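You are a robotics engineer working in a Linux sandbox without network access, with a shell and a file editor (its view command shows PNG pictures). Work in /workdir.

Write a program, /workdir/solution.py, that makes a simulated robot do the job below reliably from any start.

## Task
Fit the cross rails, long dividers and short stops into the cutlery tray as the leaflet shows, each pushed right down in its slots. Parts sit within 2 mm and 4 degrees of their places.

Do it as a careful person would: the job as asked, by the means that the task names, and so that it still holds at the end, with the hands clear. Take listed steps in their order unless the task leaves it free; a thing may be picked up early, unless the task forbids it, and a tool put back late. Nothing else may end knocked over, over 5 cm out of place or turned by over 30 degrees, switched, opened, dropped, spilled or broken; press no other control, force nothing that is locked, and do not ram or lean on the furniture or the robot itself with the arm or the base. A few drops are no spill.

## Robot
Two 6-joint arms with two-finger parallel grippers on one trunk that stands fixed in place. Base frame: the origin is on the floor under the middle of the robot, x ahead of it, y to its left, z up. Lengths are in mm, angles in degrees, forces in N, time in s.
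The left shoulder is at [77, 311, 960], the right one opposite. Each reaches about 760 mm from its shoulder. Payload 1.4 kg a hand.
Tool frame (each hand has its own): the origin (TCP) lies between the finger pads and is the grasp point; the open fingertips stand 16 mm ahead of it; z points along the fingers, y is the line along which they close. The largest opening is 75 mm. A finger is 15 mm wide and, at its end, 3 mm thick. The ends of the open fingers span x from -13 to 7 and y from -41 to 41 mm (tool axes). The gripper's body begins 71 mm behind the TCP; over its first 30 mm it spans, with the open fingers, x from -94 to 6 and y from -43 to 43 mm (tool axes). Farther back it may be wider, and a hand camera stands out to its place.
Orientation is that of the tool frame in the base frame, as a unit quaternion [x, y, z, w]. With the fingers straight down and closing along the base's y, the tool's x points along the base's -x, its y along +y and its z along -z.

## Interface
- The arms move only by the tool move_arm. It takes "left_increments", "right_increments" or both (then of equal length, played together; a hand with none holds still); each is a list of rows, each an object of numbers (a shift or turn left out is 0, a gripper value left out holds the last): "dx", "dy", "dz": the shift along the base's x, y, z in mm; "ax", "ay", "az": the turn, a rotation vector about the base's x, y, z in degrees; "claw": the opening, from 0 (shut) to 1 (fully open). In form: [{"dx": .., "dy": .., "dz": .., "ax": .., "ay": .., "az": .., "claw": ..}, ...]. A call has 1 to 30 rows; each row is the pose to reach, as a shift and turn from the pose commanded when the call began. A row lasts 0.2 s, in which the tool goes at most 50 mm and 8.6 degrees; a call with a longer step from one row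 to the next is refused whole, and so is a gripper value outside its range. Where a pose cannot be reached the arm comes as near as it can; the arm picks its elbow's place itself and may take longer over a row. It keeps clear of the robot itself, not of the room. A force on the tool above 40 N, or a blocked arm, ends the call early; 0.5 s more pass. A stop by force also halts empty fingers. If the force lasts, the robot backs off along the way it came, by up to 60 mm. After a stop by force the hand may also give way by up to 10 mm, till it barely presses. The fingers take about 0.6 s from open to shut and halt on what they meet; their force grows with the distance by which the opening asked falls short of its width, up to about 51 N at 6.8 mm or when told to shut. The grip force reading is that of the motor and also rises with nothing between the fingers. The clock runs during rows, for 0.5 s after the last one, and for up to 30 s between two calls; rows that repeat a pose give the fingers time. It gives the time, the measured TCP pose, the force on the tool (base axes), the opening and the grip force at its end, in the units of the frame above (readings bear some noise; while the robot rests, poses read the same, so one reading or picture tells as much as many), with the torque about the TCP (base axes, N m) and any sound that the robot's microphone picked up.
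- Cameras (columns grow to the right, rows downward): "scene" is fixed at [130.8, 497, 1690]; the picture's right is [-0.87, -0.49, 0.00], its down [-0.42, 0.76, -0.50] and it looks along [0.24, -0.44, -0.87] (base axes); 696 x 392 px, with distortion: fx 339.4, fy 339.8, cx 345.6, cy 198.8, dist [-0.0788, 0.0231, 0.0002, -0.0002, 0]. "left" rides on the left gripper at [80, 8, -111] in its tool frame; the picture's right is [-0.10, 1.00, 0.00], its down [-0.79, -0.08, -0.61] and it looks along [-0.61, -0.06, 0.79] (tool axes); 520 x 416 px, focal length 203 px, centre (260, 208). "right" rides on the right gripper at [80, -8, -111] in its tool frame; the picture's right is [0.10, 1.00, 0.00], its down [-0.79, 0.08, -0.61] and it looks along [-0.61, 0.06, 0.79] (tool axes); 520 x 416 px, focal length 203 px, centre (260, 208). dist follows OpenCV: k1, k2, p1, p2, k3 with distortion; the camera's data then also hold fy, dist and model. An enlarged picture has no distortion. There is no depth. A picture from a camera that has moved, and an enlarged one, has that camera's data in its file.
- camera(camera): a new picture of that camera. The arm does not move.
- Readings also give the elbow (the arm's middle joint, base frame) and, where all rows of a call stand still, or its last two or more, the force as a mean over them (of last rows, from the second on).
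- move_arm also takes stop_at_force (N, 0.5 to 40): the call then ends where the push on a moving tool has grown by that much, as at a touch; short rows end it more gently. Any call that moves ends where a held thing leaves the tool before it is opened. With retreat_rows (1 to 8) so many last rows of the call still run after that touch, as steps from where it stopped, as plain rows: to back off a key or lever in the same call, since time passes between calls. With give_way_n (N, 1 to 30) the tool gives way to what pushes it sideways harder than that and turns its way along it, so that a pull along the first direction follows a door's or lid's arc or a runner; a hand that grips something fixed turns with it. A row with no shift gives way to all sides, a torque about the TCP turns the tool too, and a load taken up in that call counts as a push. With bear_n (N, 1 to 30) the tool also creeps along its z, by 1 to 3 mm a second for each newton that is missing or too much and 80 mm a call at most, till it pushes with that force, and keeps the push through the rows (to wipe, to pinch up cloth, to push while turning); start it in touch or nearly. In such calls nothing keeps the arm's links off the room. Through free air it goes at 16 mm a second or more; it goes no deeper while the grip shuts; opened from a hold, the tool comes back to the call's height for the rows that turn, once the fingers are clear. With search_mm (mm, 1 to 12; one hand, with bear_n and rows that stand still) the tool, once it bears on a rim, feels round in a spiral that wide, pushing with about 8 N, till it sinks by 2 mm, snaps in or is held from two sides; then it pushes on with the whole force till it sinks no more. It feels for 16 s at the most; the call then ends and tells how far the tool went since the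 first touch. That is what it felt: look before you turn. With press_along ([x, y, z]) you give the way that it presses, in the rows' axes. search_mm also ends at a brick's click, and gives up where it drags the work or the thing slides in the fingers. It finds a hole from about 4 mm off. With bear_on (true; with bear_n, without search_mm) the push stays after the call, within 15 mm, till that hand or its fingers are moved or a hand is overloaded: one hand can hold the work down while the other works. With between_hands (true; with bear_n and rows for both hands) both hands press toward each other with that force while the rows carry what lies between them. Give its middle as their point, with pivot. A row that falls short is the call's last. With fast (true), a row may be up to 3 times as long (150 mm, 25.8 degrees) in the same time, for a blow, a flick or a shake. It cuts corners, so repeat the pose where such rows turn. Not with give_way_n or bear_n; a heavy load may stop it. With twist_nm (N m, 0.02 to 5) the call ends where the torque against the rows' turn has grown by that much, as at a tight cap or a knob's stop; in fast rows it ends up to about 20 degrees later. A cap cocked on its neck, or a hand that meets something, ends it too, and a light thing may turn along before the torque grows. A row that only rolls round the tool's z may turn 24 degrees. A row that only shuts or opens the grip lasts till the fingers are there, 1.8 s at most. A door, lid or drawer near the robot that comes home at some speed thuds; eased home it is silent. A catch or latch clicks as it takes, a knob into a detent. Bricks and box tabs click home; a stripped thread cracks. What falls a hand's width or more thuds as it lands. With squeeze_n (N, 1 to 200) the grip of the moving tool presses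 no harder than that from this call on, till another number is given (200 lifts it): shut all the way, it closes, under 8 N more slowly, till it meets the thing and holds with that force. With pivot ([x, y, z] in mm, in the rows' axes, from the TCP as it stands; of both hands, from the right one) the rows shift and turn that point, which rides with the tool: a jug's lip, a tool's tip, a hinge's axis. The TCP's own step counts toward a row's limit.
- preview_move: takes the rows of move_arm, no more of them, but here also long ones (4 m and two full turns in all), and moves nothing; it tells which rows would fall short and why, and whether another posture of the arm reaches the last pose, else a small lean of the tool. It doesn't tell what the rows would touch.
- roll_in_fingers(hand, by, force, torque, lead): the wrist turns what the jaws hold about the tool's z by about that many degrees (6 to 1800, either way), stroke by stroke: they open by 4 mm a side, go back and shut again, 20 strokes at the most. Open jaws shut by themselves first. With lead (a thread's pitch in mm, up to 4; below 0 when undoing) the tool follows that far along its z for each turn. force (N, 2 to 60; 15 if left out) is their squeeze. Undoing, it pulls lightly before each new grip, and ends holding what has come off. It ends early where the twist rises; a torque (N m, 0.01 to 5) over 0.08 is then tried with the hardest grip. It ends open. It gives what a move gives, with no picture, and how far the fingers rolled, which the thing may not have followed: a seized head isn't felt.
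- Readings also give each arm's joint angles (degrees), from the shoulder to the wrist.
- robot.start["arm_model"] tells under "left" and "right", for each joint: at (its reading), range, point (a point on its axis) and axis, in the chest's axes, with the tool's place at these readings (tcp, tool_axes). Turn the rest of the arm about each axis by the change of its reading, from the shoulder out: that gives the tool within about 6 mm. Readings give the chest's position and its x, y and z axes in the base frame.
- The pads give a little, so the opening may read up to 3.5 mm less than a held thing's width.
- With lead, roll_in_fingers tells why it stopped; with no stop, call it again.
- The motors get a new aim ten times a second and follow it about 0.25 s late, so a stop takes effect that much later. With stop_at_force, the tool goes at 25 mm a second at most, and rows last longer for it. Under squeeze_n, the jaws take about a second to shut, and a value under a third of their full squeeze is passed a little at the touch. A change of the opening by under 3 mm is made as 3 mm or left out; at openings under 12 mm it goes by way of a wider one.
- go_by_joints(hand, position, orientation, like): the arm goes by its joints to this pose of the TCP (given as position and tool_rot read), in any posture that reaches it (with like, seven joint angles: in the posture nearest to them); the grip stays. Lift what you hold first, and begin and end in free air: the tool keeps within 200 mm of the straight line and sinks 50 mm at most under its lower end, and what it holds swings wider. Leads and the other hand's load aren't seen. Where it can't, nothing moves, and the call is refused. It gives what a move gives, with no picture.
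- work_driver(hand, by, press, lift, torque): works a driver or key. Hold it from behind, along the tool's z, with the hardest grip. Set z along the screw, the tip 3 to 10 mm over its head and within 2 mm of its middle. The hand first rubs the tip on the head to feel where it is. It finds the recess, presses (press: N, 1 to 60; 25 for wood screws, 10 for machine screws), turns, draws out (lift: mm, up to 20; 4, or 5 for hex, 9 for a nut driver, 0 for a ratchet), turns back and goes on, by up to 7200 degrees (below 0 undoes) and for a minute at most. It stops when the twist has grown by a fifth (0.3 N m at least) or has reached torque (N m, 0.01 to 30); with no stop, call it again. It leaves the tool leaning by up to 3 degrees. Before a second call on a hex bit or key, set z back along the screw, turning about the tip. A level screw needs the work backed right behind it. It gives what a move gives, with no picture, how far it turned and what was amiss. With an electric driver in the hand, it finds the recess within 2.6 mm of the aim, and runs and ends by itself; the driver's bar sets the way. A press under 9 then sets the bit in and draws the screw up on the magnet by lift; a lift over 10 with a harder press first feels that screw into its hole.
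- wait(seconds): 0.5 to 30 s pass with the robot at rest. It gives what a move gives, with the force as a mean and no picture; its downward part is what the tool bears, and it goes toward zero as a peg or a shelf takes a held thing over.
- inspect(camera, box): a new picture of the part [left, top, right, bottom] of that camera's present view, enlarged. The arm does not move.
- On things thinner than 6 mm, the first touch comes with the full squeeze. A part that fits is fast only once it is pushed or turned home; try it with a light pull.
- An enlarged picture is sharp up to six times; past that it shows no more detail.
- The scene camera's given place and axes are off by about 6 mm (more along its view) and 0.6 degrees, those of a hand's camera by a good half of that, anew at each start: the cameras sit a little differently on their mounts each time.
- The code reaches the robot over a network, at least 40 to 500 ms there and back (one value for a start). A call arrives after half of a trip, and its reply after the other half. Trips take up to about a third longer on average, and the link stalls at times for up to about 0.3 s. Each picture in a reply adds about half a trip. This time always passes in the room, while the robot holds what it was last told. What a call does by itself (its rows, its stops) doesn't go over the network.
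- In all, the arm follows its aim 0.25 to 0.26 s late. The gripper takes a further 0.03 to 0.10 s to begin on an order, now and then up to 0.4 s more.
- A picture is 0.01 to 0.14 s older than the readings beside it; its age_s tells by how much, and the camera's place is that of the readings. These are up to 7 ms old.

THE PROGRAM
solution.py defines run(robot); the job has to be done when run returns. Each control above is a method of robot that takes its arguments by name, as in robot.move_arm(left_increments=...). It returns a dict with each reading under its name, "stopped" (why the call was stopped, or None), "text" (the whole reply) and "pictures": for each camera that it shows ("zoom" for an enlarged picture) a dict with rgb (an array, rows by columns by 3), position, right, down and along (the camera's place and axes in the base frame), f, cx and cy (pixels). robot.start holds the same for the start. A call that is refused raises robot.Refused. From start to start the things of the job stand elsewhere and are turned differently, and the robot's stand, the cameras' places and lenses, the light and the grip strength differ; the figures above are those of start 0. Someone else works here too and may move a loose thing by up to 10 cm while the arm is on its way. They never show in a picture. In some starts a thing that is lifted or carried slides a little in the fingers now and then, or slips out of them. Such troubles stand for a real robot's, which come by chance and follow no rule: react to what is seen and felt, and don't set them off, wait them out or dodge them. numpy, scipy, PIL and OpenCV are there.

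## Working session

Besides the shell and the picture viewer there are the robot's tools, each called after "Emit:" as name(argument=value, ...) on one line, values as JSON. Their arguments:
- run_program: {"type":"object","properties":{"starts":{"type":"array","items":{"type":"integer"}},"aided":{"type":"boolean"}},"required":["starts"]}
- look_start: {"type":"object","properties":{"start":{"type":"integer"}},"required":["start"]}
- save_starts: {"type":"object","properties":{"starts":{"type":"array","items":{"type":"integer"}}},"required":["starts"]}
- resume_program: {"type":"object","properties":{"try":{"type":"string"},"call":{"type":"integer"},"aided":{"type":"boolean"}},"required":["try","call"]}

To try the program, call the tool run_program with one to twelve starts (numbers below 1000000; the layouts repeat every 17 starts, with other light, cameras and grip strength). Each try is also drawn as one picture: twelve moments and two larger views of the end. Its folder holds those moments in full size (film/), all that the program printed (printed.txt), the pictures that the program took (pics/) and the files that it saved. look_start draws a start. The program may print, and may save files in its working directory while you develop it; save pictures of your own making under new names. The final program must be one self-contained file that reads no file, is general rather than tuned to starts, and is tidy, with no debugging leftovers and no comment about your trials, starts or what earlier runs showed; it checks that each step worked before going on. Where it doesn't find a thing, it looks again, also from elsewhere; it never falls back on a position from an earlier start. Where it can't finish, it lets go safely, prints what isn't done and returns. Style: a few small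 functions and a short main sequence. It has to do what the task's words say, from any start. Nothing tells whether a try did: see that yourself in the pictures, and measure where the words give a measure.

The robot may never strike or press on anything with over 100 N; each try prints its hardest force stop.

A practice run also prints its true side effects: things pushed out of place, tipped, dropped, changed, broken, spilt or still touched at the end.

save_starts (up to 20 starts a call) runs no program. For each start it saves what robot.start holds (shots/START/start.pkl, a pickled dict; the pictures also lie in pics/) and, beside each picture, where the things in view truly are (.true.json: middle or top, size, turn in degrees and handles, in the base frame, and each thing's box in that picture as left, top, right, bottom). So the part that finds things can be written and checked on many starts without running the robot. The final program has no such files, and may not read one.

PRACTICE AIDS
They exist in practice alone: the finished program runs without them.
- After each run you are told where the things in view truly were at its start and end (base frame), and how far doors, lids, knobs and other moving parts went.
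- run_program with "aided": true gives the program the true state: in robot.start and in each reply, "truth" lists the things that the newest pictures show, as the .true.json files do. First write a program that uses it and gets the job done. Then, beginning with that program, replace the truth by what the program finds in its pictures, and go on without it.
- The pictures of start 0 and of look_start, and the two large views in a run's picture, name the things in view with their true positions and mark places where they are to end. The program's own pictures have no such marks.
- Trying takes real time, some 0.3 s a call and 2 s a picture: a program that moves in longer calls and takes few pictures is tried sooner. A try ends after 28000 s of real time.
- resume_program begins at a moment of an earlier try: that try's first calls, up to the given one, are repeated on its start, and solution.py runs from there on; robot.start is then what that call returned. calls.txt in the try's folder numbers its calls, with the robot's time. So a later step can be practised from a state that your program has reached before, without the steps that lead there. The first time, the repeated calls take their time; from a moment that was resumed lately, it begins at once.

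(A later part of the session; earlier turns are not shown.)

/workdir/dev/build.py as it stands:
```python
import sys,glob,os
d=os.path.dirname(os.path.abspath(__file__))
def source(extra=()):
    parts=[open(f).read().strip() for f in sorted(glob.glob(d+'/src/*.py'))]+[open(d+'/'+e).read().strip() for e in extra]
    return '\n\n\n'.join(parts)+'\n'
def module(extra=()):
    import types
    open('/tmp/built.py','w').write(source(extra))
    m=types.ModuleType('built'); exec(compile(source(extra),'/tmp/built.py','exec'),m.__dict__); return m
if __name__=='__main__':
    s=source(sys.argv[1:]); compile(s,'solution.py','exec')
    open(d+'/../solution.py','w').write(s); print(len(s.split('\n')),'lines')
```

```bash
cd /workdir/dev; cat src/d_survey.py src/e_plan.py src/f_skills.py src/g_main.py
```

```text
def find_tray(cell, arm):
    """Look from post to post for the tray; gives the joint angles and the true camera pose where it was seen."""
    for x, y, z, heading, lean in POSTS:
        cell.travel(arm, hand_pose((x, y * arm.sign, z), heading * arm.sign, lean), FULL_OPENING)
        view = arm.picture()
        arm.find_fingers(view)
        view.eye = arm.eye
        seen = locate_tray(view)
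        if seen is not None:
            cell.tray = cell.tray or Thing(TRAY, on_table(seen))
            seen = seen @ WAYS_ROUND[int(seen[:3, 0] @ cell.tray.pose[:3, 0] < 0)]
            return arm.joints, cell.tray.pose @ inv(seen) @ view.eye
    raise Trouble(f'the {arm.side} camera does not find the tray')


def calibrate(cell, arm):
    """Look at the tray from well-spread postures and fit the arm's model to what the camera saw; gives the views."""
    sightings, views = [find_tray(cell, arm)], []
    arm.calibrate(sightings)
    options = viewpoints(arm, cell.middle, (260, 330))
    while options and len(sightings) < 5:
        distances = [min(np.linalg.norm(joints - seen) for seen, _ in sightings) for _, joints in options]
        cell.travel(arm, options.pop(np.argmax(distances))[0])
        view = arm.picture()
        arm.find_fingers(view)
        view.eye = arm.eye
        if cell.place_eye(arm, view, 5):
            sightings.append((arm.joints, view.eye))
            views.append(view)
            misses = arm.calibrate(sightings)
            debug('miss', joints=arm.joints, miss=misses, offsets=arm.offsets, base=twist(arm.base))
            if misses.max() > 5:
                sightings.pop(misses.argmax())
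                arm.calibrate(sightings)
        else:
            sightings = [find_tray(cell, arm)]
            arm.calibrate(sightings)
    return views


def find_parts(cell, views, shape):
    """Add the parts of this shape that near views show well to the loose ones."""
    def fitted(part, place):
        part.pose = place
        near = [view for view in views if view.shows(part) > 0.6 and np.linalg.norm((view.eye - place)[:2, 3]) < 330]
        near.sort(key=lambda view: np.linalg.norm((view.eye - place)[:2, 3]))
        turn = 200 / shape.size[0]
        share = cell.see_part(part, near[:2], place, (3, 3, 3, 0.3, 0.3, turn), (9, 6, 4, 0, 0, 3 * turn), (3, 2, 4, 1, 1, turn))
        debug('found', name=shape.name, share=share, views=len(near), at=twist(part.pose), err=find_error(cell, part))
        return Fit(share, part.pose)

    for place in part_places(views, shape, cell.tray):
        others, part = cell.things, Thing(shape, place)
        if cell.lacks(shape) and clearance(part.points, others) > 1:
            cell.loose.append(part)
            best = best_fit(fitted(part, place @ way) for way in WAYS_ROUND[:1 + (shape is DIVIDER)])
            part.pose = best.pose
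            if best.share < 0.6 or clearance(part.points, others) < 0:
                cell.loose.remove(part)


def look_down(cell, spot):
    """A view from above of a spot beside the tray, as a list that is empty if no hand gets there."""
    target = apply(cell.ahead, (*spot, 40))
    options = [(arm, tool) for arm in cell.arms for tool, _ in viewpoints(arm, target, (360,))]
    if not options:
        return []
    arm, tool = min(options, key=lambda option: np.linalg.norm((option[1] @ option[0].mount)[:2, 3] - target[:2])
                    + np.linalg.norm(option[0].pivots[0] - option[1][:3, 3]) / 4)
    cell.make_room(arm, arm.tool, tool)
    cell.travel(arm, tool, FULL_OPENING)
    view = arm.picture().hide(cell.other(arm).lumps())
    cell.place_eye(arm, view, 2)
    return [view]


def search(cell, shapes, views=()):
    """Look round the tray till the parts of these shapes are all found."""
    views = list(views)
    for spots in zip(SPOTS[::2], SPOTS[1::2]):
        if any(map(cell.lacks, shapes)):
            views += [view for spot in spots for view in look_down(cell, spot)]
            for shape in filter(cell.lacks, SEATS if views else ()):
                find_parts(cell, views, shape)


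def survey(cell):
    views = []
    for arm in cell.arms:
        cell.park(cell.other(arm))
        views += calibrate(cell, arm)
    search(cell, SEATS, views)
FACE_GRIPS = {RAIL: (-22, 15), DIVIDER: (-40, 22), STOP: (0, 18)}
EAR_GRIP = 4
PULL = 45

# A grip's pose is the tool's in the part's frame; short is how far above its seat it has to let the part go.
Grip = namedtuple('Grip', 'pose width short cost')
Plan = namedtuple('Plan', 'cost arm seat grip part take opening', defaults=(None,) * 6)


def grips(shape):
    """The ways to hold a part near its top: by its faces, or a stop by its ears where the arm has to reach far."""
    along, depth = FACE_GRIPS[shape]
    for lean, flip in product(range(0, 50, 5), WAYS_ROUND):
        centring = depth * (np.tan(np.radians(lean)) - np.tan(np.radians(42 - lean))) / 2
        faces = hand_pose((along + centring, 0, shape.size[2] - depth), 0, lean) @ pose((0, 0, -16))
        yield Grip(flip @ faces, shape.size[1], 0, lean / 8)
        if shape is STOP:
            ears = hand_pose((0, 0, shape.size[2] - EAR_GRIP), 90, lean) @ pose((-3.5, 0, -15.5))
            yield Grip(flip @ ears, shape.size[0], EAR_GRIP, 6 + lean / 8)


def strain(arm, tools, bend):
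    """How awkward these poses are for the arm, which is at its best with the elbow bent and the wrist off its stops."""
    cost, joints = 0, arm.zero
    for tool in tools:
        joints, miss = arm.solve(tool, joints)
        if miss > 0.5:
            return np.inf
        room = np.minimum(joints - arm.limits[:, 0], arm.limits[:, 1] - joints)
        cost = max(cost, max(0, bend - joints[2]) ** 2 / 50 + ((12 - room[3:]).clip(0) ** 2).sum() / 10)
    return cost


def crowding(tool, opening, things):
    points = apply(tool, np.vstack(hand_lumps(opening)))
    return max(0, 5 - clearance(points, things), 5 + TABLE_Z - points[:, 2].min()) ** 2 / 2


def faces_outward(arm, tool):
    return tool[:2, 0] @ unit(tool[:2, 3] - arm.pivots[0, :2]) < 0.3


def seat_plans(cell, shape, seat):
    """The ways to hold a part while it goes into this seat, best first."""
    plans = []
    for arm, grip in product(cell.arms, grips(shape)):
        tool = raised(cell.tray.pose @ seat @ grip.pose, 2 * grip.short)
        if faces_outward(arm, tool):
            cost = grip.cost + strain(arm, [tool, raised(tool, 60)], 70) + crowding(tool, grip.width + 14, cell.things)
            plans.append(Plan(cost, arm, seat, grip))
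    return sorted(plans, key=lambda plan: plan.cost)


def best_plan(cell, part, plans):
    """The best of these ways by which the part can also be taken from where it stands."""
    best = Plan(1000)
    others = [thing for thing in cell.things if thing is not part]
    for plan, flip in product(plans, WAYS_ROUND[:1] if part.shape is DIVIDER else WAYS_ROUND):
        take = flip @ plan.grip.pose
        tool, cost = part.pose @ take, plan.cost
        if cost < best.cost and faces_outward(plan.arm, tool):
            cost += strain(plan.arm, [tool, raised(tool, 45)], 50)
            if cost < best.cost:
                openings = [min(FULL_OPENING, plan.grip.width + room) for room in (22, 14, 8)]
                penalty, opening = min((crowding(tool, opening, others) + 1.8 * i, opening) for i, opening in enumerate(openings))
                if cost + penalty < best.cost:
                    best = plan._replace(cost=cost + penalty, part=part, take=take, opening=opening)
    return best


def match_parts(cell, shape):
    """Plans for the empty seats of this kind, as far as there are parts, with the least cost in all."""
    parts = [part for part in cell.loose if part.shape is shape]
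    ways = [seat_plans(cell, shape, seat) for seat in cell.empty(shape)]
    plans = [[best_plan(cell, part, way) for part in parts] for way in ways]
    return [plans[i][j] for i, j in zip(*linear_sum_assignment([[plan.cost for plan in row] for row in plans]))]


def too_far(cell, shape):
    """Whether the arms would reach these seats much better with the tray pulled toward the robot."""
    shift, costs = pose(-PULL * cell.ahead[:3, 0]), []
    for motion in (shift, inv(shift)):
        costs.append(max([plan.cost for plan in match_parts(cell, shape)], default=0))
        cell.move_tray(motion)
    return costs[0] > costs[1] + 10
RIM, EAR_LEDGE, PLAIN_LANE = 50, 12, 15


def pick(cell, plan):
    """Take the part and lift it clear."""
    arm, part, views = plan.arm, plan.part, []
    cell.make_room(arm, raised(part.pose @ plan.take, 60), raised(cell.tray.pose @ plan.seat @ plan.grip.pose, 70))
    if part.shape is STOP:
        cell.stand_by(arm, part)
        views = cell.observe(arm, part)
    cell.travel(arm, raised(part.pose @ plan.take, 70), FULL_OPENING)
    views.append(arm.picture())
    cell.place_eye(arm, views[-1], 2)
    if cell.see_part(part, views, part.pose, (3, 3, 2, 0.3, 0.3, 1), (12, 9, 3, 0, 0, 2), (2, 1.5, 3, 1, 1, 1)) < 0.5:
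        raise Trouble(f'a {part.shape.name} is not where it stood')
    depth = plan.grip.short or FACE_GRIPS[part.shape][1]
    arm.move(raised(part.pose @ plan.take, depth + 14), speed=100, opening=plan.opening, pause=2)
    if cell.see_part(part, [arm.picture()], part.pose, (0.5, 2, 0.7, 0.3, 0.3, 1), (0, 3, 0, 0, 0, 0), (1, 1.5, 1, 1, 1, 1)) < 0.4:
        raise Trouble(f'a {part.shape.name} is not under the hand')
    arm.move(part.pose @ plan.take, speed=60)
    if arm.settle(part.pose @ plan.take) > 5:
        raise Trouble(f'the hand does not get to a {part.shape.name}')
    arm.grip(0)
    debug('shut', miss=twist(inv(arm.tool) @ part.pose @ plan.take), w=arm.opening)
    if abs(arm.opening - plan.grip.width) > 3.5:
        raise Trouble(f'the fingers missed a {part.shape.name}')
    arm.held, arm.hold = part, inv(arm.tool) @ part.pose @ plan.take @ inv(plan.grip.pose)
    arm.move(raised(arm.tool, 20), speed=50)


def offset(cell, plan):
    """Where the part is from its seat: lengthwise, and across and up at its two ends."""
    seen = inv(cell.tray.pose @ plan.seat) @ plan.part.pose
    ends = apply(seen, np.outer((-1, 1), (plan.part.shape.size[0] / 2, 0, 0)))
    return seen[0, 3], ends[:, 1], ends[:, 2]


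def both_views(cell, plan, doubt):
    far, own = cell.observe(cell.other(plan.arm), plan.part), plan.arm.picture()
    if not cell.place_eye(plan.arm, own, doubt) and not far:
        raise Trouble('neither camera sees the tray')
    return [own] + far


def watch(cell, plan, doubt=1):
    """Look at the held part and the tray with both hands' cameras. The part can slide and swivel between the pads."""
    arm, part = plan.arm, plan.part
    if arm.opening < plan.grip.width / 2:
        arm.held = None
        raise Trouble(f'a {part.shape.name} slipped out of the fingers')
    slip = twist(arm.hold @ plan.grip.pose) * (1, 0, 1, 0, 1, 0)
    arm.hold = pose(slip[:3], slip[3:]) @ inv(plan.grip.pose)
    views = both_views(cell, plan, doubt)
    part.pose = arm.tool @ arm.hold
    spread = (0.5 * doubt, 0.5, 0.5 * doubt, 0.25, 0.25 * doubt, 0.25)
    swivel = np.degrees(1 / np.linalg.norm(apply(arm.hold, part.shape.points)[:, ::2], axis=1).max())
    in_lane = part.shape is STOP and offset(cell, plan)[2].max() < RIM - 5
    for reach, stride in [(0, 2)] if in_lane else [(4 + 4 * doubt, 2), (39, 3)]:
        lattice = np.outer((reach, stride), (1, 0, 1, 0, swivel, 0)) + [[0], [1e-6]]
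        if cell.see_part(part, views, arm.tool, spread, *lattice, 0.15) > 0.55:
            break
    arm.hold = inv(arm.tool) @ part.pose
    along, across, heights = offset(cell, plan)
    debug('state', x=along, y=across, h=heights, F=arm.force, slip=twist(arm.hold @ plan.grip.pose), err=true_error(cell, plan))
    return along, across, heights


def work(cell, plan, place, push, shake=(0, 0, 0), rows=28):
    """Aim the part at a place near its seat and push it, shaking it lengthwise, across and round the upright.

    place, push (force and moment about the middle of the part's foot) and shake are in the seat's frame."""
    arm = plan.arm
    debug('work', offset=twist(place), push=push, shake=shake)
    place = cell.tray.pose @ plan.seat @ place
    tool = place @ inv(arm.hold)
    aims = []
    for phase in np.linspace(0, 2 * np.pi, rows if any(shake) else 1):
        along, across, turn = np.sin(phase * np.array((2, 1, 3))) * shake
        force, moment = np.add(push, (along, across, 0, 0, 0, turn)).reshape(2, 3) @ place[:3, :3].T
        aims.append(arm.aim_for(tool, np.r_[force, moment + np.cross(place[:3, 3] - tool[:3, 3], force)]))
    arm.play(arm.line(arm.aim, aims[0], 40) + aims[1:] + aims[-1:])


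def set_down(cell, plan, ledge):
    """Line the part up just over this place in the seat's frame, where it meets a ledge, and lower it there."""
    arm = plan.arm
    for _ in range(3):
        tool = cell.tray.pose @ plan.seat @ raised(pose(ledge), 5) @ inv(arm.hold)
        arm.move(tool, speed=60)
        arm.settle(tool)
        along, across, heights = watch(cell, plan, 2)
        if abs(along - ledge[0]) < 1 and np.abs(across - ledge[1]).max() < 1 + ledge[1] / 5 and np.ptp(heights) < 2.5:
            break
    arm.play(arm.line(arm.aim, raised(arm.aim, max(-8, ledge[2] - 0.5 - heights.mean())), 30))


def enter_grooves(cell, plan):
    """Get a long part's near end into its groove, push it home lengthwise, then find the far groove."""
    length, near = plan.part.shape.size[0], np.sign(plan.grip.pose[0, 0])
    ledge = (-1.5 * near, 0, RIM)
    set_down(cell, plan, ledge)
    work(cell, plan, pose(ledge), (0, 0, -3, 0, 0.3 * length * near, 0))
    for turn in range(6):
        along, across, heights = watch(cell, plan)
        if heights.max() < RIM - 3:
            return True
        if abs(along) > 4 or np.abs(across).max() > 5:
            return False
        force = 1.0 + 0.3 * turn
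        if heights.min() > RIM - 2.5:
            work(cell, plan, pose(ledge), (0, 0, -4, 0, 0.4 * length * near, 0), (0, force, 0))
        else:
            low = (-1, 1)[heights.argmin()]
            dip = pose((0, 0, RIM - 3), (0, low * np.degrees(6 / length), 0))
            work(cell, plan, dip, (1.5 * low, 0, -4, 0, 0, 0), (0, force, force * length))
    return False


def pass_ledge(cell, plan, ledge, shake):
    set_down(cell, plan, ledge)
    work(cell, plan, pose(ledge), (0, 0, -2.5, 0, 0, 0))
    for turn in range(5):
        along, across, heights = watch(cell, plan)
        if heights.mean() < ledge[2] - 2.5:
            return True
        if abs(along) > 4 or heights.mean() > ledge[2] + 5:
            return False
        work(cell, plan, pose(ledge), (0, 0, -3, 0, 0, 0), np.array(shake) * (1 + turn / 4))
    return False


def enter_lane(cell, plan):
    """Get a stop's body between the lane's walls where they are plain, and then its ears into their notches."""
    return (pass_ledge(cell, plan, (0, PLAIN_LANE, RIM), (1.2, 0, 0))
            and sink(cell, plan, (0, PLAIN_LANE, EAR_LEDGE + 8))
            and pass_ledge(cell, plan, (0, 0, EAR_LEDGE), (0, 1.5, 120)))


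def sink(cell, plan, goal=(0, 0, 0)):
    """Lower the part between its guides to this place in the seat's frame, shaking it where it catches."""
    left, stuck = offset(cell, plan)[2].mean() - goal[2], 0
    while left > 2.5 + goal[2] / 4 and stuck < 5:
        if stuck:
            force = 1.0 + 0.4 * stuck
            work(cell, plan, raised(pose(goal), left), (0, 0, -4, 0, 0, 0), (force, force, 100 * force))
        else:
            work(cell, plan, raised(pose(goal), max(0, left - 26)), (0, 0, -1 if goal[2] else -3, 0, 0, 0))
        before, left = left, watch(cell, plan)[2].mean() - goal[2]
        stuck = stuck + 1 if before - left < (4 if stuck else min(before, 26) - 7) else 0
    return stuck < 5


def insert(cell, plan):
    """Bring the held part as far down into its seat as the grip allows."""
    arm, is_stop = plan.arm, plan.part.shape is STOP
    cell.travel(arm, cell.tray.pose @ plan.seat @ pose((0, PLAIN_LANE * is_stop, RIM + 22)) @ inv(arm.hold))
    cell.stand_by(cell.other(arm), plan.part)
    for _ in range(3):
        watch(cell, plan, 4)
        if (enter_lane if is_stop else enter_grooves)(cell, plan) and (plan.grip.short or sink(cell, plan)):
            if not plan.grip.short:
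                work(cell, plan, np.eye(4), (0, 0, -8, 0, 0, 0))
            return
        arm.move(arm.tool, raised(arm.tool, RIM + 15 - offset(cell, plan)[2].min()), speed=60)
    raise Trouble(f'a {plan.part.shape.name} does not go into its slots')


def let_go(arm, opening):
    arm.held = None
    arm.play(arm.line(arm.aim, arm.aim_for(arm.tool), 60))
    arm.grip(min(opening, FULL_OPENING))
    arm.move(raised(arm.tool, 55), speed=100, pause=2)


def put_back(cell, plan, origin):
    """Stand the held part where it was taken from."""
    arm = plan.arm
    way = max(WAYS_ROUND, key=lambda way: np.trace(inv(plan.take) @ way @ plan.grip.pose))
    back = plan._replace(seat=inv(cell.tray.pose) @ origin @ way)
    cell.travel(arm, raised(origin @ way, 25) @ inv(arm.hold))
    cell.place_eye(arm, arm.picture(), 2)
    for height in (14, 2):
        arm.move(raised(origin @ way, height) @ inv(arm.hold), speed=40)
        arm.settle(raised(origin @ way, height) @ inv(arm.hold))
    work(cell, back, np.eye(4), (0, 0, -3, 0, 0, 0), (0, 1, 0))
    let_go(arm, plan.opening)


def height_left(cell, plan):
    """How far the cameras see the freed part above its seat; infinite if it is not in or over its slots."""
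    part, tilt = plan.part, np.degrees(3 / plan.part.shape.size[0])
    views = both_views(cell, plan, 3)
    part.pose = cell.tray.pose @ plan.seat
    share = cell.see_part(part, views, part.pose, (0.3, 0.3, 1, 0.3, tilt / 3, 0.2), (0, 0, 24, 0, 4 * tilt, 0), (1, 1, 1.5, 1, tilt, 1))
    along, across, heights = offset(cell, plan)
    debug('state', x=along, y=across, h=heights, home=share, err=true_error(cell, plan))
    return heights.max() if share > 0.5 else np.inf


def press(cell, plan, height):
    """Push the part down with the shut fingertips."""
    arm, part = plan.arm, plan.part
    tool = cell.tray.pose @ plan.seat @ plan.grip.pose
    top = apply(cell.tray.pose @ plan.seat, (0, 0, part.shape.size[2]))
    tool = pose(top - apply(tool, (3.5, 0, 15.5))) @ tool
    over = raised(tool, np.clip(height, 0, 14) + 8)
    arm.move(raised(over, 25), opening=0, pause=4)
    arm.move(over, speed=60)
    arm.settle(over)
    aims = arm.line(arm.aim, arm.aim_for(tool), 30)
    arm.play(aims + arm.line(aims[-1], arm.aim_for(tool, np.array((0, 0, -7, 0, 0, 0))), 40))
    arm.move(tool, raised(tool, 45), speed=100)
    arm.grip(FULL_OPENING)


def press_home(cell, plan):
    """See that the freed part is right down, and press it while it is not."""
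    height = height_left(cell, plan)
    for turn in range(3):
        if height > 1.5 or plan.grip.short and not turn:
            press(cell, plan, height)
            height = height_left(cell, plan)
    if height > 1.5:
        raise Trouble(f'a {plan.part.shape.name} is not seen right down in its slots')
    plan.part.pose = cell.tray.pose @ plan.seat


def slide_tray(cell, distance):
    """Take the tray by its near wall and slide it away from the robot."""
    walls = [(arm, hand_pose((-145, 30 * arm.sign, 38), -90 * arm.sign, 10) @ pose((0, 0, -16))) for arm in cell.arms]
    arm, wall = min(walls, key=lambda pair: strain(pair[0], [cell.ahead @ pair[1]], 90))
    cell.park(cell.other(arm))
    cell.stand_by(arm, cell.tray)
    cell.observe(arm, cell.tray)
    for height, opening in ((70, FULL_OPENING), (30, 34)):
        cell.travel(arm, raised(cell.ahead @ wall, height), opening)
        cell.place_eye(arm, arm.picture(), 3)
    arm.move(cell.ahead @ wall, speed=60)
    if arm.settle(cell.ahead @ wall) < 5:
        arm.grip(0)
        before, goal = arm.tool, cell.ahead @ pose((distance, 0, -1)) @ wall
        debug('tray held', w=arm.opening, miss=gap(before, cell.ahead @ wall))
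        arm.move(goal, speed=50)
        arm.settle(goal, 3, 2)
        cell.move_tray(on_table(arm.tool @ inv(before) @ cell.tray.pose) @ inv(cell.tray.pose))
    let_go(arm, 34)
    cell.stand_by(arm, cell.tray)
    cell.observe(arm, cell.tray)
    debug('tray slid', tray=twist(cell.tray.pose))
def fit(cell, plan):
    """One go at taking a part and seating it. Where it fails, the hand ends empty and the part is sought anew."""
    arm, part, origin = plan.arm, plan.part, plan.part.pose
    debug('=====', name=part.shape.name, arm=arm.side, cost=plan.cost, seat=plan.seat[:2, 3], width=plan.grip.width, lean=np.degrees(np.arccos(-plan.grip.pose[2, 2])))
    try:
        pick(cell, plan)
        insert(cell, plan)
        let_go(arm, plan.grip.width + 16)
        press_home(cell, plan)
        cell.done.append(plan)
    except Trouble as trouble:
        print(f'Trying again: {trouble}.')
        if arm.held:
            put_back(cell, plan, origin)
        else:
            let_go(arm, max(arm.opening, plan.opening))
    cell.loose.remove(part)


def fill_seats(cell, shape):
    for _ in range(len(SEATS[shape]) + 4):
        search(cell, [shape])
        plans = [plan for plan in match_parts(cell, shape) if plan.arm]
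        if not plans:
            break
        fit(cell, plans[0])
    if cell.empty(shape):
        raise Trouble(f'no way is left to fit a {shape.name}')


def fill_tray(cell):
    survey(cell)
    fill_seats(cell, RAIL)
    fill_seats(cell, DIVIDER)
    pulled = too_far(cell, STOP)
    if pulled:
        slide_tray(cell, -PULL)
    fill_seats(cell, STOP)
    if pulled:
        slide_tray(cell, PULL)


def run(robot):
    cell = Cell(robot)
    try:
        fill_tray(cell)
    except (Trouble, robot.Refused) as trouble:
        print(f'Stopped: {trouble}.')
    for arm in cell.arms:
        cell.park(arm)
    left = [f'{len(cell.empty(shape))} {shape.name}' for shape in SEATS if cell.empty(shape)]
    print('Not fitted: ' + ', '.join(left) if left else 'All nine parts are seated.')
```

```bash
cd /workdir/dev; cat dbg.py full.py sim.py st.py; head -120 /tmp/sim/log.txt | cut -c1-200
```

```text
import pickle
np.set_printoptions(precision=1, suppress=True, linewidth=220)
COUNT = [0]
LOGFILE = []
say = print


def log(*a):
    if not LOGFILE:
        LOGFILE.append(open('log.txt', 'w'))
    say(*a, file=LOGFILE[0], flush=True)


def print(*a):
    say(CALLS, *a)
    log(CALLS, 'SAID', *a)


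LOG = []
DUMP = {}


def overlay(view, movers, things, scale=1.5):
    im = cv2.resize(view.rgb.astype(np.uint8)[:, :, ::-1], None, fx=scale, fy=scale, interpolation=cv2.INTER_CUBIC)
    _, pts, nor, st, _ = visible_edges(view, movers, things)
    if len(pts) == 0:
        return im
    px = view.project(pts)
    g_, w = find_edges(view, px, nor, st, 2)
    for p, g, c in zip(px, g_, w):
        q = ((p + 0.5) * scale - 0.5) * 16
        cv2.circle(im, (int(q[0]), int(q[1])), 16, (0, 255, 0) if abs(g) < 1.2 and c > .1 else (255, 0, 255), -1, cv2.LINE_AA, 4)
    return im


def debug(tag, view=None, movers=None, things=None, **values):
    name = ''
    if view is not None:
        COUNT[0] += 1
        name = 'd%03d_%s.jpg' % (COUNT[0], tag)
        cv2.imwrite(name, overlay(view, movers, things))
        DUMP[COUNT[0]] = dict(call=view.call, eye=view.eye, free=np.packbits(view.free), movers=[things.index(m) for m in movers if m in things],
                              things=[(t.shape.name, t.pose) for t in things])
    log('[%d]' % CALLS[0], name or tag, *['%s=%s' % (k, np.round(v, 2) if not isinstance(v, str) else v) for k, v in values.items()])


CALLS = [0]


class Logged:
    def __init__(self, robot):
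        self._robot, self.start, self.Refused, self.last = robot, robot.start, robot.Refused, robot.start
        self.truth = robot.start.get('truth')

    def __getattr__(self, name):
        def call(**kw):
            CALLS[0] += 1
            reply = getattr(self._robot, name)(**kw)
            self.truth = reply.get('truth') or self.truth
            if reply.get('truth') and CALLS[0] < 60:
                SEEN.extend(t for t in truth_things(self.truth) if t.shape is not TRAY)
            if 'time' in reply:
                self.last = reply
                extra = [l for l in reply['text'].split('\n') if l and not l.startswith(('left_', 'right_', 'time', 'chest', 'truth')) and 'joints allow' not in l]
                if extra or reply['stopped']:
                    log('[%d] NOTE' % CALLS[0], reply['stopped'], extra)
            return reply
        return call


_play = Arm.play


def logged_play(self, aims, opening=None, **kw):
    before = (self.aim, self.reading)
    ok = _play(self, aims, opening, **kw)
    LOG.append((CALLS[0], self.side, before, np.array(aims), self.reading, self.joints, self.force, self.opening))
    return ok


Arm.play = logged_play


def truth_things(th):
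    S = {'cutlery tray': (TRAY, 90), 'cross rail': (RAIL, 0), 'long divider': (DIVIDER, 90), 'short stop': (STOP, 0)}
    th = th['things'] if isinstance(th, dict) else th
    return [Thing(S[t['name']][0], pose((t['centre'][0], t['centre'][1], t['foot_top_z'][0]), (0, 0, t['yaw'] + S[t['name']][1]))) for t in th if t['name'] in S]


_view = View.__init__


def view_init(self, picture, eye):
    _view(self, picture, eye)
    self.call = CALLS[0]


View.__init__ = view_init


ROBOT = []


def true_error(cell, plan):
    '''Estimated minus true middle of the part, in the seat's frame.'''
    th = ROBOT[0].truth if ROBOT else None
    if not th:
        return 0
    th = th['things'] if isinstance(th, dict) else th
    part = plan.part
    middle = apply(part.pose, (0, 0, part.shape.size[2] / 2))
    trays = [t for t in truth_things(th) if t.shape is TRAY]
    same = [t for t in th if t['name'] == part.shape.name]
    if not trays or not same:
        return 0
    true = min(same, key=lambda t: np.linalg.norm(t['centre'] - middle))
    tray = trays[0].pose
    if tray[:3, 0] @ cell.tray.pose[:3, 0] < 0:
        tray = tray @ pose(turn=(0, 0, 180))
    return np.r_[apply(inv(cell.tray.pose @ plan.seat), middle) - apply(inv(tray @ plan.seat), true['centre']), true['tilt']]


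def guarded(main):
    def run(robot):
        robot = Logged(robot)
        ROBOT.append(robot)
        try:
            main(robot)
        finally:
            pickle.dump(LOG, open('log.pkl', 'wb'))
            pickle.dump(DUMP, open('dump.pkl', 'wb'))
    return run


def find_error(cell, part):
    '''Estimated minus true pose of a loose part relative to the tray, in the part's frame.'''
    things = truth_things(ROBOT[0].truth) if ROBOT and ROBOT[0].truth else []
    trays = [t for t in things if t.shape is TRAY]
    SEEN.extend(t for t in things if t.shape is not TRAY)
    if trays:
        SEEN_TRAY[:] = trays
    same = [t for t in SEEN if t.shape is part.shape]
    if not SEEN_TRAY or not same:
        return 0
    mine = SEEN_TRAY[0].pose @ inv(cell.tray.pose) @ part.pose
    return twist(inv(min(same, key=lambda t: np.linalg.norm(t.pose[:3, 3] - mine[:3, 3])).pose) @ mine)


SEEN, SEEN_TRAY = [], []
run = guarded(run)
"""Kinematic stand-in for the robot, to catch errors offline (pictures are rendered from the model)."""
import sys,pickle,numpy as np
sys.path.insert(0,'/workdir/dev')
from scipy.spatial.transform import Rotation
import build,draw
class Fake:
    class Refused(Exception): pass
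    def __init__(s,V,i):
        s.V=V; s.start=pickle.load(open(f'/workdir/shots/{i}/start.pkl','rb'))
        import json
        th={}
        for c in ['scene','left','right']:
            for t in json.load(open(f'/workdir/shots/{i}/pics/000_{c}.true.json'))['things']: th[(t['name'],tuple(t['centre']))]=t
        s.start['truth']=list(th.values())
        s.things=draw.start_things(V,i)
        s.arms={k:V.Arm(s,k) for k in ('left','right')}
        s.state=dict(s.start); s.state['text']=''; s.state['stopped']=None
    def move_arm(s,**kw):
        V=s.V
        for k,a in s.arms.items():
            rows=kw.get(k+'_increments')
            if not rows: continue
            start=a.aim
            for r in rows:
                aim=V.nudged(start,np.array([r.get(n,0) for n in ('dx','dy','dz','ax','ay','az')]))
                a.joints,miss=a.inverse(aim,a.joints,a.limits)
                if 'claw' in r:
                    a.opening=r['claw']*75
                    if a.held and a.opening>12: a.held=None
                    if r['claw']==0:
                        t=min(s.things,key=lambda t:V.clearance(a.tool[None,:3,3]+(0,0,300),[V.Thing(t.shape,V.raised(t.pose,290))]))
                        a.held=t; a.hold=V.inv(a.tool)@t.pose; a.opening=t.shape.size[1]-0.8
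            a.aim=aim; a.correct(np.eye(4))
            t=a.tool; q=np.zeros(7); q[V.JOINTS]=a.joints
            s.state.update({k+'_position':t[:3,3].tolist(),k+'_tool_rot':Rotation.from_matrix(t[:3,:3]).as_quat().tolist(),k+'_joint angles':q.tolist(),k+'_gripper_width':a.opening})
        return dict(s.state)
    def render(s,side,f,cx,cy):
        V=s.V; a=s.arms[side]; eye=a.eye
        u,v=np.meshgrid(np.arange(0,520,2)+1,np.arange(0,416,2)+1)
        d=np.stack([(u-cx)/f,(v-cy)/f,np.ones(u.shape)],-1).reshape(-1,3)*300
        c=V.cast(eye[:3,3],V.apply(eye,d),s.things)[1].reshape(208,260,3)
        import cv2
        return dict(rgb=cv2.resize(c,(520,416),interpolation=cv2.INTER_LINEAR).astype(np.uint8),f=f,cx=cx,cy=cy)
    def camera(s,camera): return {'pictures':{camera:s.render(camera,203.3,260,208)}}
    def inspect(s,camera,box):
        if camera=='scene': return {'pictures':{'zoom':s.start['pictures']['scene']}}
        k=520/(box[2]-box[0]); return {'pictures':{'zoom':s.render(camera,203.3*k,(260-box[0])*k,(208-box[1])*k)}}
if __name__=='__main__':
    import os; os.makedirs('/tmp/sim',exist_ok=True); os.chdir('/tmp/sim')
    V=build.module(sys.argv[2:]); V.run(Fake(V,int(sys.argv[1])))
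import sys,re
# compact view of a run's states: st.py DIR [first part] [last part]
lines=open(sys.argv[1]+'/log.txt').read().split('\n')
a=int(sys.argv[2]) if len(sys.argv)>2 else 1; b=int(sys.argv[3]) if len(sys.argv)>3 else 99
k=0; share=''
for l in lines:
    l=re.sub(r' +',' ',l).replace('[ ','[').replace(' ]',']').replace('-0. ','0 ').replace('0. ','0 ')
    if '=====' in l: k+=1
    if not a<=k<=b: continue
    if '_part.jpg' in l: share=l.split('share=')[1].split()[0]; continue
    if '_eye.jpg' in l:
        if float(l.split('share=')[1].split()[0])<0.7: print(l[:90])
        continue
    if ' state ' in l: print(l.replace(' state',''),'s='+share)
    elif ' work ' in l:
        v=re.findall(r'\[([^\]]*)\]',l)[1:]
        o=v[0].split(); p=v[1].split()
        print('    -> z',o[2],'push',p[0],p[1],p[2],'shake',v[2])
    else: print(l[:170])
[3] fingers share=0.4 moved=[ 9.6  3.1  6.8 -0.   0.  -0. ]
[3] peak score=0.7 at=[537.  39.   2.]
[3] peak score=0.45 at=[534.  66.  10.]
[3] peak score=0.44 at=[510.  54.  -2.]
[3] peak score=0.33 at=[531.  12.  26.]
[3] d001_tray.jpg share=0.92 shown=0.92 at=[545.5  34.7 739.6  -0.   -0.1   0. ]
[3] d002_tray.jpg share=0.91 shown=0.92 at=[545.5  34.7 739.6  -0.   -0.1   0. ]
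[3] d003_tray.jpg share=0.91 shown=0.92 at=[545.4  34.7 739.6  -0.   -0.1   0. ]
[3] d004_tray.jpg share=0.28 shown=0.92 at=[534.2   9.1 747.2   2.5   0.6  20.3]
[3] d005_tray.jpg share=0.88 shown=0.89 at=[545.1  35.1 740.1  -0.1  -0.1 180. ]
[5] fingers share=0.25 moved=[-2.1  3.8  0.2 -0.  -0.   0. ]
[5] d006_eye.jpg share=0.95 moved=[-0.6 -1.1 -1.4  0.2 -0.1  0.1]
[5] miss joints=[ 36.4  44.   58.   56.6 111.7  43.6] miss=[0.4 0.4] offsets=[-0.   0.5 -0.7  0.4  0.2  0. ] base=[ 1.  -2.7  0.2 -0.1 -0.1 -0.1]
[7] fingers share=0.23 moved=[-9.2  5.3  9.1 -0.  -0.  -0. ]
[7] d007_eye.jpg share=0.91 moved=[-0.   0.5  0.6 -0.1 -0.1  0. ]
[7] miss joints=[ 21.2  43.1  59.4  56.1  68.2 -43.4] miss=[0.2 0.5 0.4] offsets=[-0.   0.6 -0.6  0.3  0.2 -0.1] base=[ 1.1 -3.2  0.8 -0.1 -0.1  0. ]
[9] fingers share=0.3 moved=[  5.    4.4 -11.7   0.    0.   -0. ]
[9] d008_eye.jpg share=0.89 moved=[-0.3  0.2  0.  -0.1  0.  -0. ]
[9] miss joints=[28.8 33.5 76.3 40.1 90.   0.1] miss=[0.2 0.6 0.3 0.2] offsets=[-0.   0.5 -0.5  0.2  0.1 -0. ] base=[ 1.  -2.7  1.  -0.1 -0.1  0. ]
[11] fingers share=0.2 moved=[ 7.5  9.2  8.8 -0.  -0.   0. ]
[11] d009_eye.jpg share=0.9 moved=[-0.2  0.1 -0.2 -0.  -0.  -0.1]
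[11] miss joints=[28.6 21.4 82.8 45.7 89.9 -0. ] miss=[0.3 0.7 0.3 0.2 0.2] offsets=[-0.   0.5 -0.4  0.1  0.1 -0. ] base=[ 1.1 -2.3  1.  -0.1 -0.1  0. ]
[14] fingers share=0.27 moved=[-6.7 -3.5 -7.2 -0.  -0.  -0. ]
[14] peak score=0.44 at=[546.  30.  -2.]
[14] peak score=0.38 at=[519.  27.  -2.]
[14] peak score=0.37 at=[546.   3.  -2.]
[14] peak score=0.31 at=[519.   0.  -2.]
[14] d010_tray.jpg share=0.92 shown=0.84 at=[544.7  34.3 740.6  -0.1  -0.   -0.2]
[14] d011_tray.jpg share=0.92 shown=0.84 at=[544.7  34.3 740.6  -0.1  -0.   -0.2]
[14] d012_tray.jpg share=0.92 shown=0.84 at=[544.7  34.3 740.6  -0.1  -0.   -0.2]
[14] d013_tray.jpg share=0.92 shown=0.84 at=[544.7  34.3 740.6  -0.1  -0.   -0.2]
[14] d014_tray.jpg share=0.88 shown=0.86 at=[544.4  34.1 741.    0.1   0.1 179.9]
[16] fingers share=0.26 moved=[ 1.8  1.  12.2 -0.   0.  -0. ]
[16] d015_eye.jpg share=0.94 moved=[-0.3  0.4  1.5 -0.2 -0.1 -0.1]
[16] miss joints=[ 41.8  60.9  26.6  71.2 111.7  43.3] miss=[0.4 0.5] offsets=[ 0.  -0.1  0.4 -0.1  0.1  0.2] base=[ 2.9 -0.5  0.3  0.1 -0.1  0.3]
[18] fingers share=0.17 moved=[ -6.2   4.7 -12.1  -0.    0.   -0. ]
[18] d016_eye.jpg share=0.96 moved=[-0.5 -0.8  0.2  0.1 -0.2 -0.1]
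[18] miss joints=[ 27.8  57.4  33.6  67.3  68.7 -42.6] miss=[0.7 0.7 0.7] offsets=[-0.   0.1  0.3 -0.3  0.1  0. ] base=[ 1.1  1.8  1.4  0.2 -0.1  0.2]
[20] fingers share=0.25 moved=[ 8.6  7.9 12.  -0.   0.  -0. ]
[20] d017_eye.jpg share=0.97 moved=[ 0.5 -0.1  0.3 -0.   0.1  0. ]
[20] miss joints=[34.9 43.8 59.4 46.9 90.2  0.3] miss=[0.7 0.7 0.8 0.4] offsets=[-0.   0.1  0.1 -0.1  0.1  0. ] base=[ 1.4  1.9  0.8  0.2 -0.1  0.2]
[22] fingers share=0.17 moved=[  7.    8.6 -12.3   0.    0.   -0. ]
[22] d018_eye.jpg share=0.95 moved=[ 0.   0.2  0.3 -0.1  0.  -0. ]
[22] miss joints=[34.7 30.7 69.2 50.2 90.1  0.2] miss=[0.7 0.6 0.8 0.3 0.3] offsets=[-0.   0.1  0.1 -0.1  0.1  0. ] base=[ 1.5  2.3  0.8  0.2 -0.1  0.2]
[24] d019_eye.jpg share=0.94 moved=[ 0.2  0.1  0.1  0.  -0.   0.1]
[26] d020_eye.jpg share=0.89 moved=[-0.5 -0.1 -0.2 -0.  -0.1  0. ]
[26] peak score=0.74 at=[ 546.  -159.     0.8]
[26] peak score=0.68 at=[ 546.  -120.     0.8]
[26] peak score=0.16 at=[ 678.  -171.    -8.8]
[26] peak score=0.16 at=[ 684.  -132.   -10.8]
[26] peak score=0.14 at=[ 693.  -108.    10.5]
[26] peak score=0.14 at=[ 438.  -147.   -10.8]
[26] peak score=0.13 at=[ 534.  -141.    16.3]
[26] peak score=0.13 at=[ 693.  -147.    10.5]
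[26] d021_part.jpg share=0.96 moved=[-0.3 -1.   0.7 -0.  -0.1 -0.7]
[26] d022_part.jpg share=0.96 moved=[-0.3 -1.   0.7 -0.  -0.1 -0.7]
[26] found name=cross rail share=0.96 views=4 at=[ 545.7 -160.   744.7   -0.    -0.1    0.1] err=[ 0.1  0.3 -0.3 -0.  -0.1  0.1]
[26] d023_part.jpg share=0.94 moved=[-1.2  0.5  2.1 -0.  -0.  -0.7]
[26] d024_part.jpg share=0.94 moved=[-1.2  0.5  2.1 -0.  -0.  -0.7]
[26] found name=cross rail share=0.94 views=5 at=[ 544.8 -119.6  746.1   -0.    -0.     0.1] err=[-0.8  0.8  1.1 -0.  -0.   0.1]
[26] peak score=0.62 at=[ 543.  -201.     0.6]
[26] peak score=0.61 at=[ 546.  -279.     0.6]
[26] peak score=0.59 at=[ 546.  -240.     0.6]
[26] peak score=0.26 at=[699.   36.   89.8]
[26] peak score=0.15 at=[390.   30.   89.8]
[26] peak score=0.14 at=[ 369.  -267.    -7.8]
[26] peak score=0.12 at=[ 345.  -240.     0.6]
[26] peak score=0.12 at=[ 750.  -282.     0.6]
[26] d025_part.jpg share=0.88 moved=[ 2.5  1.   0.3  0.   0.  -0.5]
[26] d026_part.jpg share=0.88 moved=[ 2.5  1.   0.3  0.   0.  -0.5]
[26] found name=long divider share=0.88 views=3 at=[ 545.5 -200.   744.3    0.     0.     0.1] err=[-0.1  0.3 -0.7  0.   0.   0.1]
[26] d027_part.jpg share=0.71 moved=[-1.1 -0.8  1.3 -0.  -0.  -0.5]
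[26] d028_part.jpg share=0.71 moved=[-1.1 -0.8  1.3 -0.  -0.  -0.5]
[26] found name=long divider share=0.71 views=2 at=[ 544.  -200.2  745.3   -0.     0.  -179.9] err=[  -1.6    0.1    0.3   -0.     0.  -179.9]
[26] d029_part.jpg share=0.95 moved=[-0.5 -0.8 -0.2  0.  -0.  -0.4]
[26] found name=long divider share=0.95 views=1 at=[ 545.5 -279.8  743.8    0.    -0.     0.2] err=[-0.1  0.5 -1.2  0.  -0.   0.2]
[26] d030_part.jpg share=0.89 moved=[-0.3  1.1  0.7 -0.   0.  -0.3]
[26] found name=long divider share=0.89 views=1 at=[ 546.4 -280.1  744.7    0.     0.  -179.7] err=[   0.7    0.2   -0.3    0.     0.  -179.7]
[26] d031_part.jpg share=0.97 moved=[ 0.3  0.1  0.3 -0.1 -0.  -0.4]
[26] found name=long divider share=0.97 views=1 at=[ 546.3 -239.9  744.3   -0.1   -0.     0.1] err=[ 0.6  0.4 -0.7 -0.1 -0.   0.1]
[26] d032_part.jpg share=0.88 moved=[-1.  -0.1  1.   0.   0.  -0.5]
[26] found name=long divider share=0.88 views=1 at=[ 547.  -239.9  745.     0.    -0.1 -179.9] err=[   1.4    0.4    0.     0.    -0.1 -179.9]
[26] peak score=0.76 at=[462. 204. -90.]
[26] peak score=0.61 at=[519.  210.   88.6]
[26] peak score=0.52 at=[627.  207.   88.6]
[26] peak score=0.49 at=[573. 207. -90.]
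[26] peak score=0.24 at=[450.  171.   52.9]
[26] peak score=0.2 at=[504.  177.   52.9]
[26] peak score=0.18 at=[459.  246.  -75.7]
[26] peak score=0.17 at=[561. 207.  60.]
[26] d033_part.jpg share=0.94 moved=[-2.8  1.1  1.3  0.   0.1 -0.2]
[26] d034_part.jpg share=0.94 moved=[-2.8  1.1  1.3  0.   0.1 -0.2]
[26] found name=short stop share=0.94 views=5 at=[463.1 206.8 745.3   0.1   0.  -90.2] err=[-0.2 -0.3  0.3  0.   0.1 -0.2]
[26] d035_part.jpg share=0.94 moved=[-3.2  0.7  0.8  0.   0.   1.1]
[26] d036_part.jpg share=0.94 moved=[-3.2  0.7  0.8  0.   0.   1.1]
[26] found name=short stop share=0.94 views=4 at=[518.2 206.8 744.8  -0.    0.1  89.7] err=[ -0.1  -0.2  -0.2  -0.1   0.1 179.6]
[26] d037_part.jpg share=0.87 moved=[ 0.  -2.1  0.8 -0.1 -0.1  1.7]
[26] d038_part.jpg share=0.87 moved=[ 0.  -2.1  0.8 -0.1 -0.1  1.7]
[26] found name=short stop share=0.87 views=4 at=[629.1 207.  744.8   0.1  -0.1  90.2] err=[  -0.2    0.7   -0.2   -0.2    0.1 -179.8]
[26] d039_part.jpg share=0.91 moved=[0.3 0.4 1.  0.  0.1 0.1]
[26] d040_part.jpg share=0.91 moved=[0.3 0.4 1.  0.  0.1 0.1]
[26] found name=short stop share=0.91 views=6 at=[573.4 206.7 745.    0.1   0.  -89.9] err=[-0.   0.  -0.   0.   0.1  0.1]
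[26] ===== name=cross rail arm=right cost=3.48 seat=[-90.   0.] width=10.0 lean=20.0
[28] d041_eye.jpg share=0.93 moved=[-0.3 -0.3  0.2  0.  -0.1 -0.2]
[28] d042_part.jpg share=0.99 moved=[-0.4 -0.3 -0.3  0.   0.  -0.2]
[30] d043_part.jpg share=0.97 moved=[ 0.   0.   0.   0.1  0.1 -0.1]
[32] shut miss=[-0.  0.  0.  0.  0. -0.] w=9.2
[35] post tool=[ 326.6  211.2 1024.4] heading=-45.0 joints=[  7.5 -24.4 121.4  44.6  64.4 -28.5] cost=9.33 options=39
[37] d044_eye.jpg share=0.99 moved=[-0.3 -0.1 -1.5 -0.1 -0.1 -0.1]
[38] d045_eye.jpg share=0.97 moved=[ 0.3  0.4  0.1  0.   0.1 -0.1]
[38] d046_part.jpg share=0.96 moved=[ 0.1  0.2 -0.1 -0.   0.  -0.1]
[38] d047_part.jpg share=0.96 moved=[ 0.1  0.2 -0.1 -0.   0.  -0.1]
[38] state x=-0.26 y=[0.1 0. ] h=[72.3 72.2] F=[ 0.9  0.5 -0.1] slip=[ 0.1  0.2 -0.1 -0.   0.  -0.1] err=[154.7  90.   73.3   0. ]
[40] d048_eye.jpg share=0.99 moved=[ 0.1  0.  -0.   0.   0.  -0. ]
[41] d049_eye.jpg share=0.94 moved=[-0.  -0.  -0.1  0.   0.   0. ]
[41] d050_part.jpg share=0.95 moved=[ 0.   0.2 -0.1 -0.  -0.  -0.1]
[41] d051_part.jpg share=0.95 moved=[ 0.   0.2 -0.1 -0.  -0.  -0.1]
[41] state x=1.45 y=[-0.1  0. ] h=[54.9 55. ] F=[ 0.9  0.5 -0.1] slip=[ 0.1  0.2 -0.2 -0.   0.  -0.1] err=[156.4  90.   56.    0. ]
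[42] work offset=[ 1.5  0.  50.   0.   0.   0. ] push=[  0.    0.   -3.    0.  -62.1   0. ] shake=[0 0 0]
[44] d052_eye.jpg share=1.0 moved=[-0.1  0.1  0.2 -0.  -0.  -0. ]
```

```bash
cd /workdir/dev; sed -n 120,175p /tmp/sim/log.txt | cut -c1-200; ls /tmp/sim | tail -5
```

```text
[44] d052_eye.jpg share=1.0 moved=[-0.1  0.1  0.2 -0.  -0.  -0. ]
[45] d053_eye.jpg share=0.96 moved=[-0.  -0.1 -0.2 -0.1 -0.1  0. ]
[45] d054_part.jpg share=0.95 moved=[ 0.1  0.1 -0.3  0.  -0.  -0. ]
[45] d055_part.jpg share=0.95 moved=[ 0.1  0.1 -0.3  0.  -0.  -0. ]
[45] state x=-4.41 y=[6.1 5.7] h=[40.4 34.8] F=[ 0.9  0.5 -0.1] slip=[ 0.1  0.1 -0.6  0.  -0.  -0. ] err=[150.9  95.7  38.6   0. ]
[45] work offset=[ 0.   0.  11.6  0.   0.   0. ] push=[ 0  0 -3  0  0  0] shake=[0 0 0]
[47] d056_eye.jpg share=0.99 moved=[ 0.1 -0.2 -0.2 -0.  -0.   0. ]
[48] d057_eye.jpg share=0.93 moved=[-0.   0.1  0.1  0.1  0.  -0.1]
[48] d058_part.jpg share=0.94 moved=[-0.   0.1  0.2 -0.   0.  -0.1]
[48] d059_part.jpg share=0.94 moved=[-0.   0.1  0.2 -0.   0.  -0.1]
[48] state x=-7.48 y=[7.1 6.8] h=[ 1.8 -4.5] F=[ 0.9  0.5 -0.1] slip=[ 0.1  0.1 -0.4 -0.  -0.  -0.1] err=[147.8  96.7  -0.4   0. ]
[48] work offset=[0. 0. 0. 0. 0. 0.] push=[ 0  0 -8  0  0  0] shake=[0 0 0]
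[53] d060_eye.jpg share=1.0 moved=[-0.   0.2  0.2 -0.   0.  -0. ]
[54] d061_eye.jpg share=0.94 moved=[ 0.2 -0.1  0.1 -0.1  0.   0. ]
[54] d062_part.jpg share=0.0 moved=[ 0.  0.  0.  0.  0. -0.]
[54] d063_part.jpg share=0.0 moved=[ 0.  0.  0.  0.  0. -0.]
[54] state x=0.0 y=[ 0. -0.] h=[0. 0.] home=0.0 err=[155.  90.   1.   0.]
[60] d064_eye.jpg share=0.1 moved=[ 0. -0.  0. -0. -0. -0.]
[61] seek share=0.36 moved=[103.5   6.8   2.6   0.2  -0.2  -1.7]
[61] d065_eye.jpg share=0.1 moved=[ 0. -0.  0. -0. -0. -0.]
[62] d066_eye.jpg share=0.15 moved=[ 0. -0.  0.  0.  0.  0.]
[62] SAID Trying again: neither camera sees the tray.
[67] d067_eye.jpg share=0.14 moved=[ 0.  0.  0.  0. -0.  0.]
[69] d068_eye.jpg share=0.26 moved=[ 0.  0. -0.  0. -0.  0.]
[69] peak score=0.57 at=[ 543.  -123.     0.8]
[69] peak score=0.16 at=[ 420.  -111.   -10.8]
[69] peak score=0.15 at=[ 390.  -135.    10.5]
[69] peak score=0.12 at=[ 666.  -135.   -10.8]
[69] peak score=0.11 at=[ 666.  -108.    12.4]
[69] peak score=0.11 at=[ 381.  -150.    20.1]
[69] peak score=0.11 at=[ 381.  -120.     0.8]
[69] peak score=0.1 at=[399.  -93.  -22.4]
[71] d069_eye.jpg share=0.29 moved=[ 0.  0.  0. -0. -0.  0.]
[73] d070_eye.jpg share=0.36 moved=[-0.  0.  0.  0.  0. -0.]
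[73] peak score=0.63 at=[ 543.  -123.     0.8]
[73] peak score=0.16 at=[ 420.  -111.   -10.8]
[73] peak score=0.15 at=[ 390.  -132.     8.6]
[73] peak score=0.13 at=[ 666.  -135.   -10.8]
[73] peak score=0.13 at=[ 393.  -144.    16.3]
[73] peak score=0.12 at=[ 663.  -108.    12.4]
[73] peak score=0.12 at=[ 384.  -120.     0.8]
[73] peak score=0.11 at=[396.  -93.  -22.4]
[75] d071_eye.jpg share=0.05 moved=[ 0.  0.  0.  0. -0.  0.]
[77] d072_eye.jpg share=0.24 moved=[ 0.  0. -0. -0.  0. -0.]
[77] peak score=0.7 at=[ 543.  -123.     0.8]
[77] peak score=0.18 at=[ 414.  -111.    -8.8]
[77] peak score=0.17 at=[ 387.  -132.     8.6]
[77] peak score=0.15 at=[ 390.  -144.    16.3]
[77] peak score=0.15 at=[ 675.  -135.   -10.8]
[77] peak score=0.14 at=[ 684.  -108.    10.5]
[77] peak score=0.12 at=[399.  -96.  -20.4]
[77] peak score=0.11 at=[ 384.  -120.     0.8]
[79] d073_eye.jpg share=0.04 moved=[ 0.  0. -0. -0. -0.  0.]
[81] d074_eye.jpg share=0.26 moved=[ 0.  0.  0.  0.  0. -0.]
[81] peak score=0.72 at=[ 543.  -123.     0.8]
[81] peak score=0.18 at=[ 417.  -111.    -8.8]
d229_eye.jpg
dump.pkl
log.pkl
log.txt
shots.pkl
```

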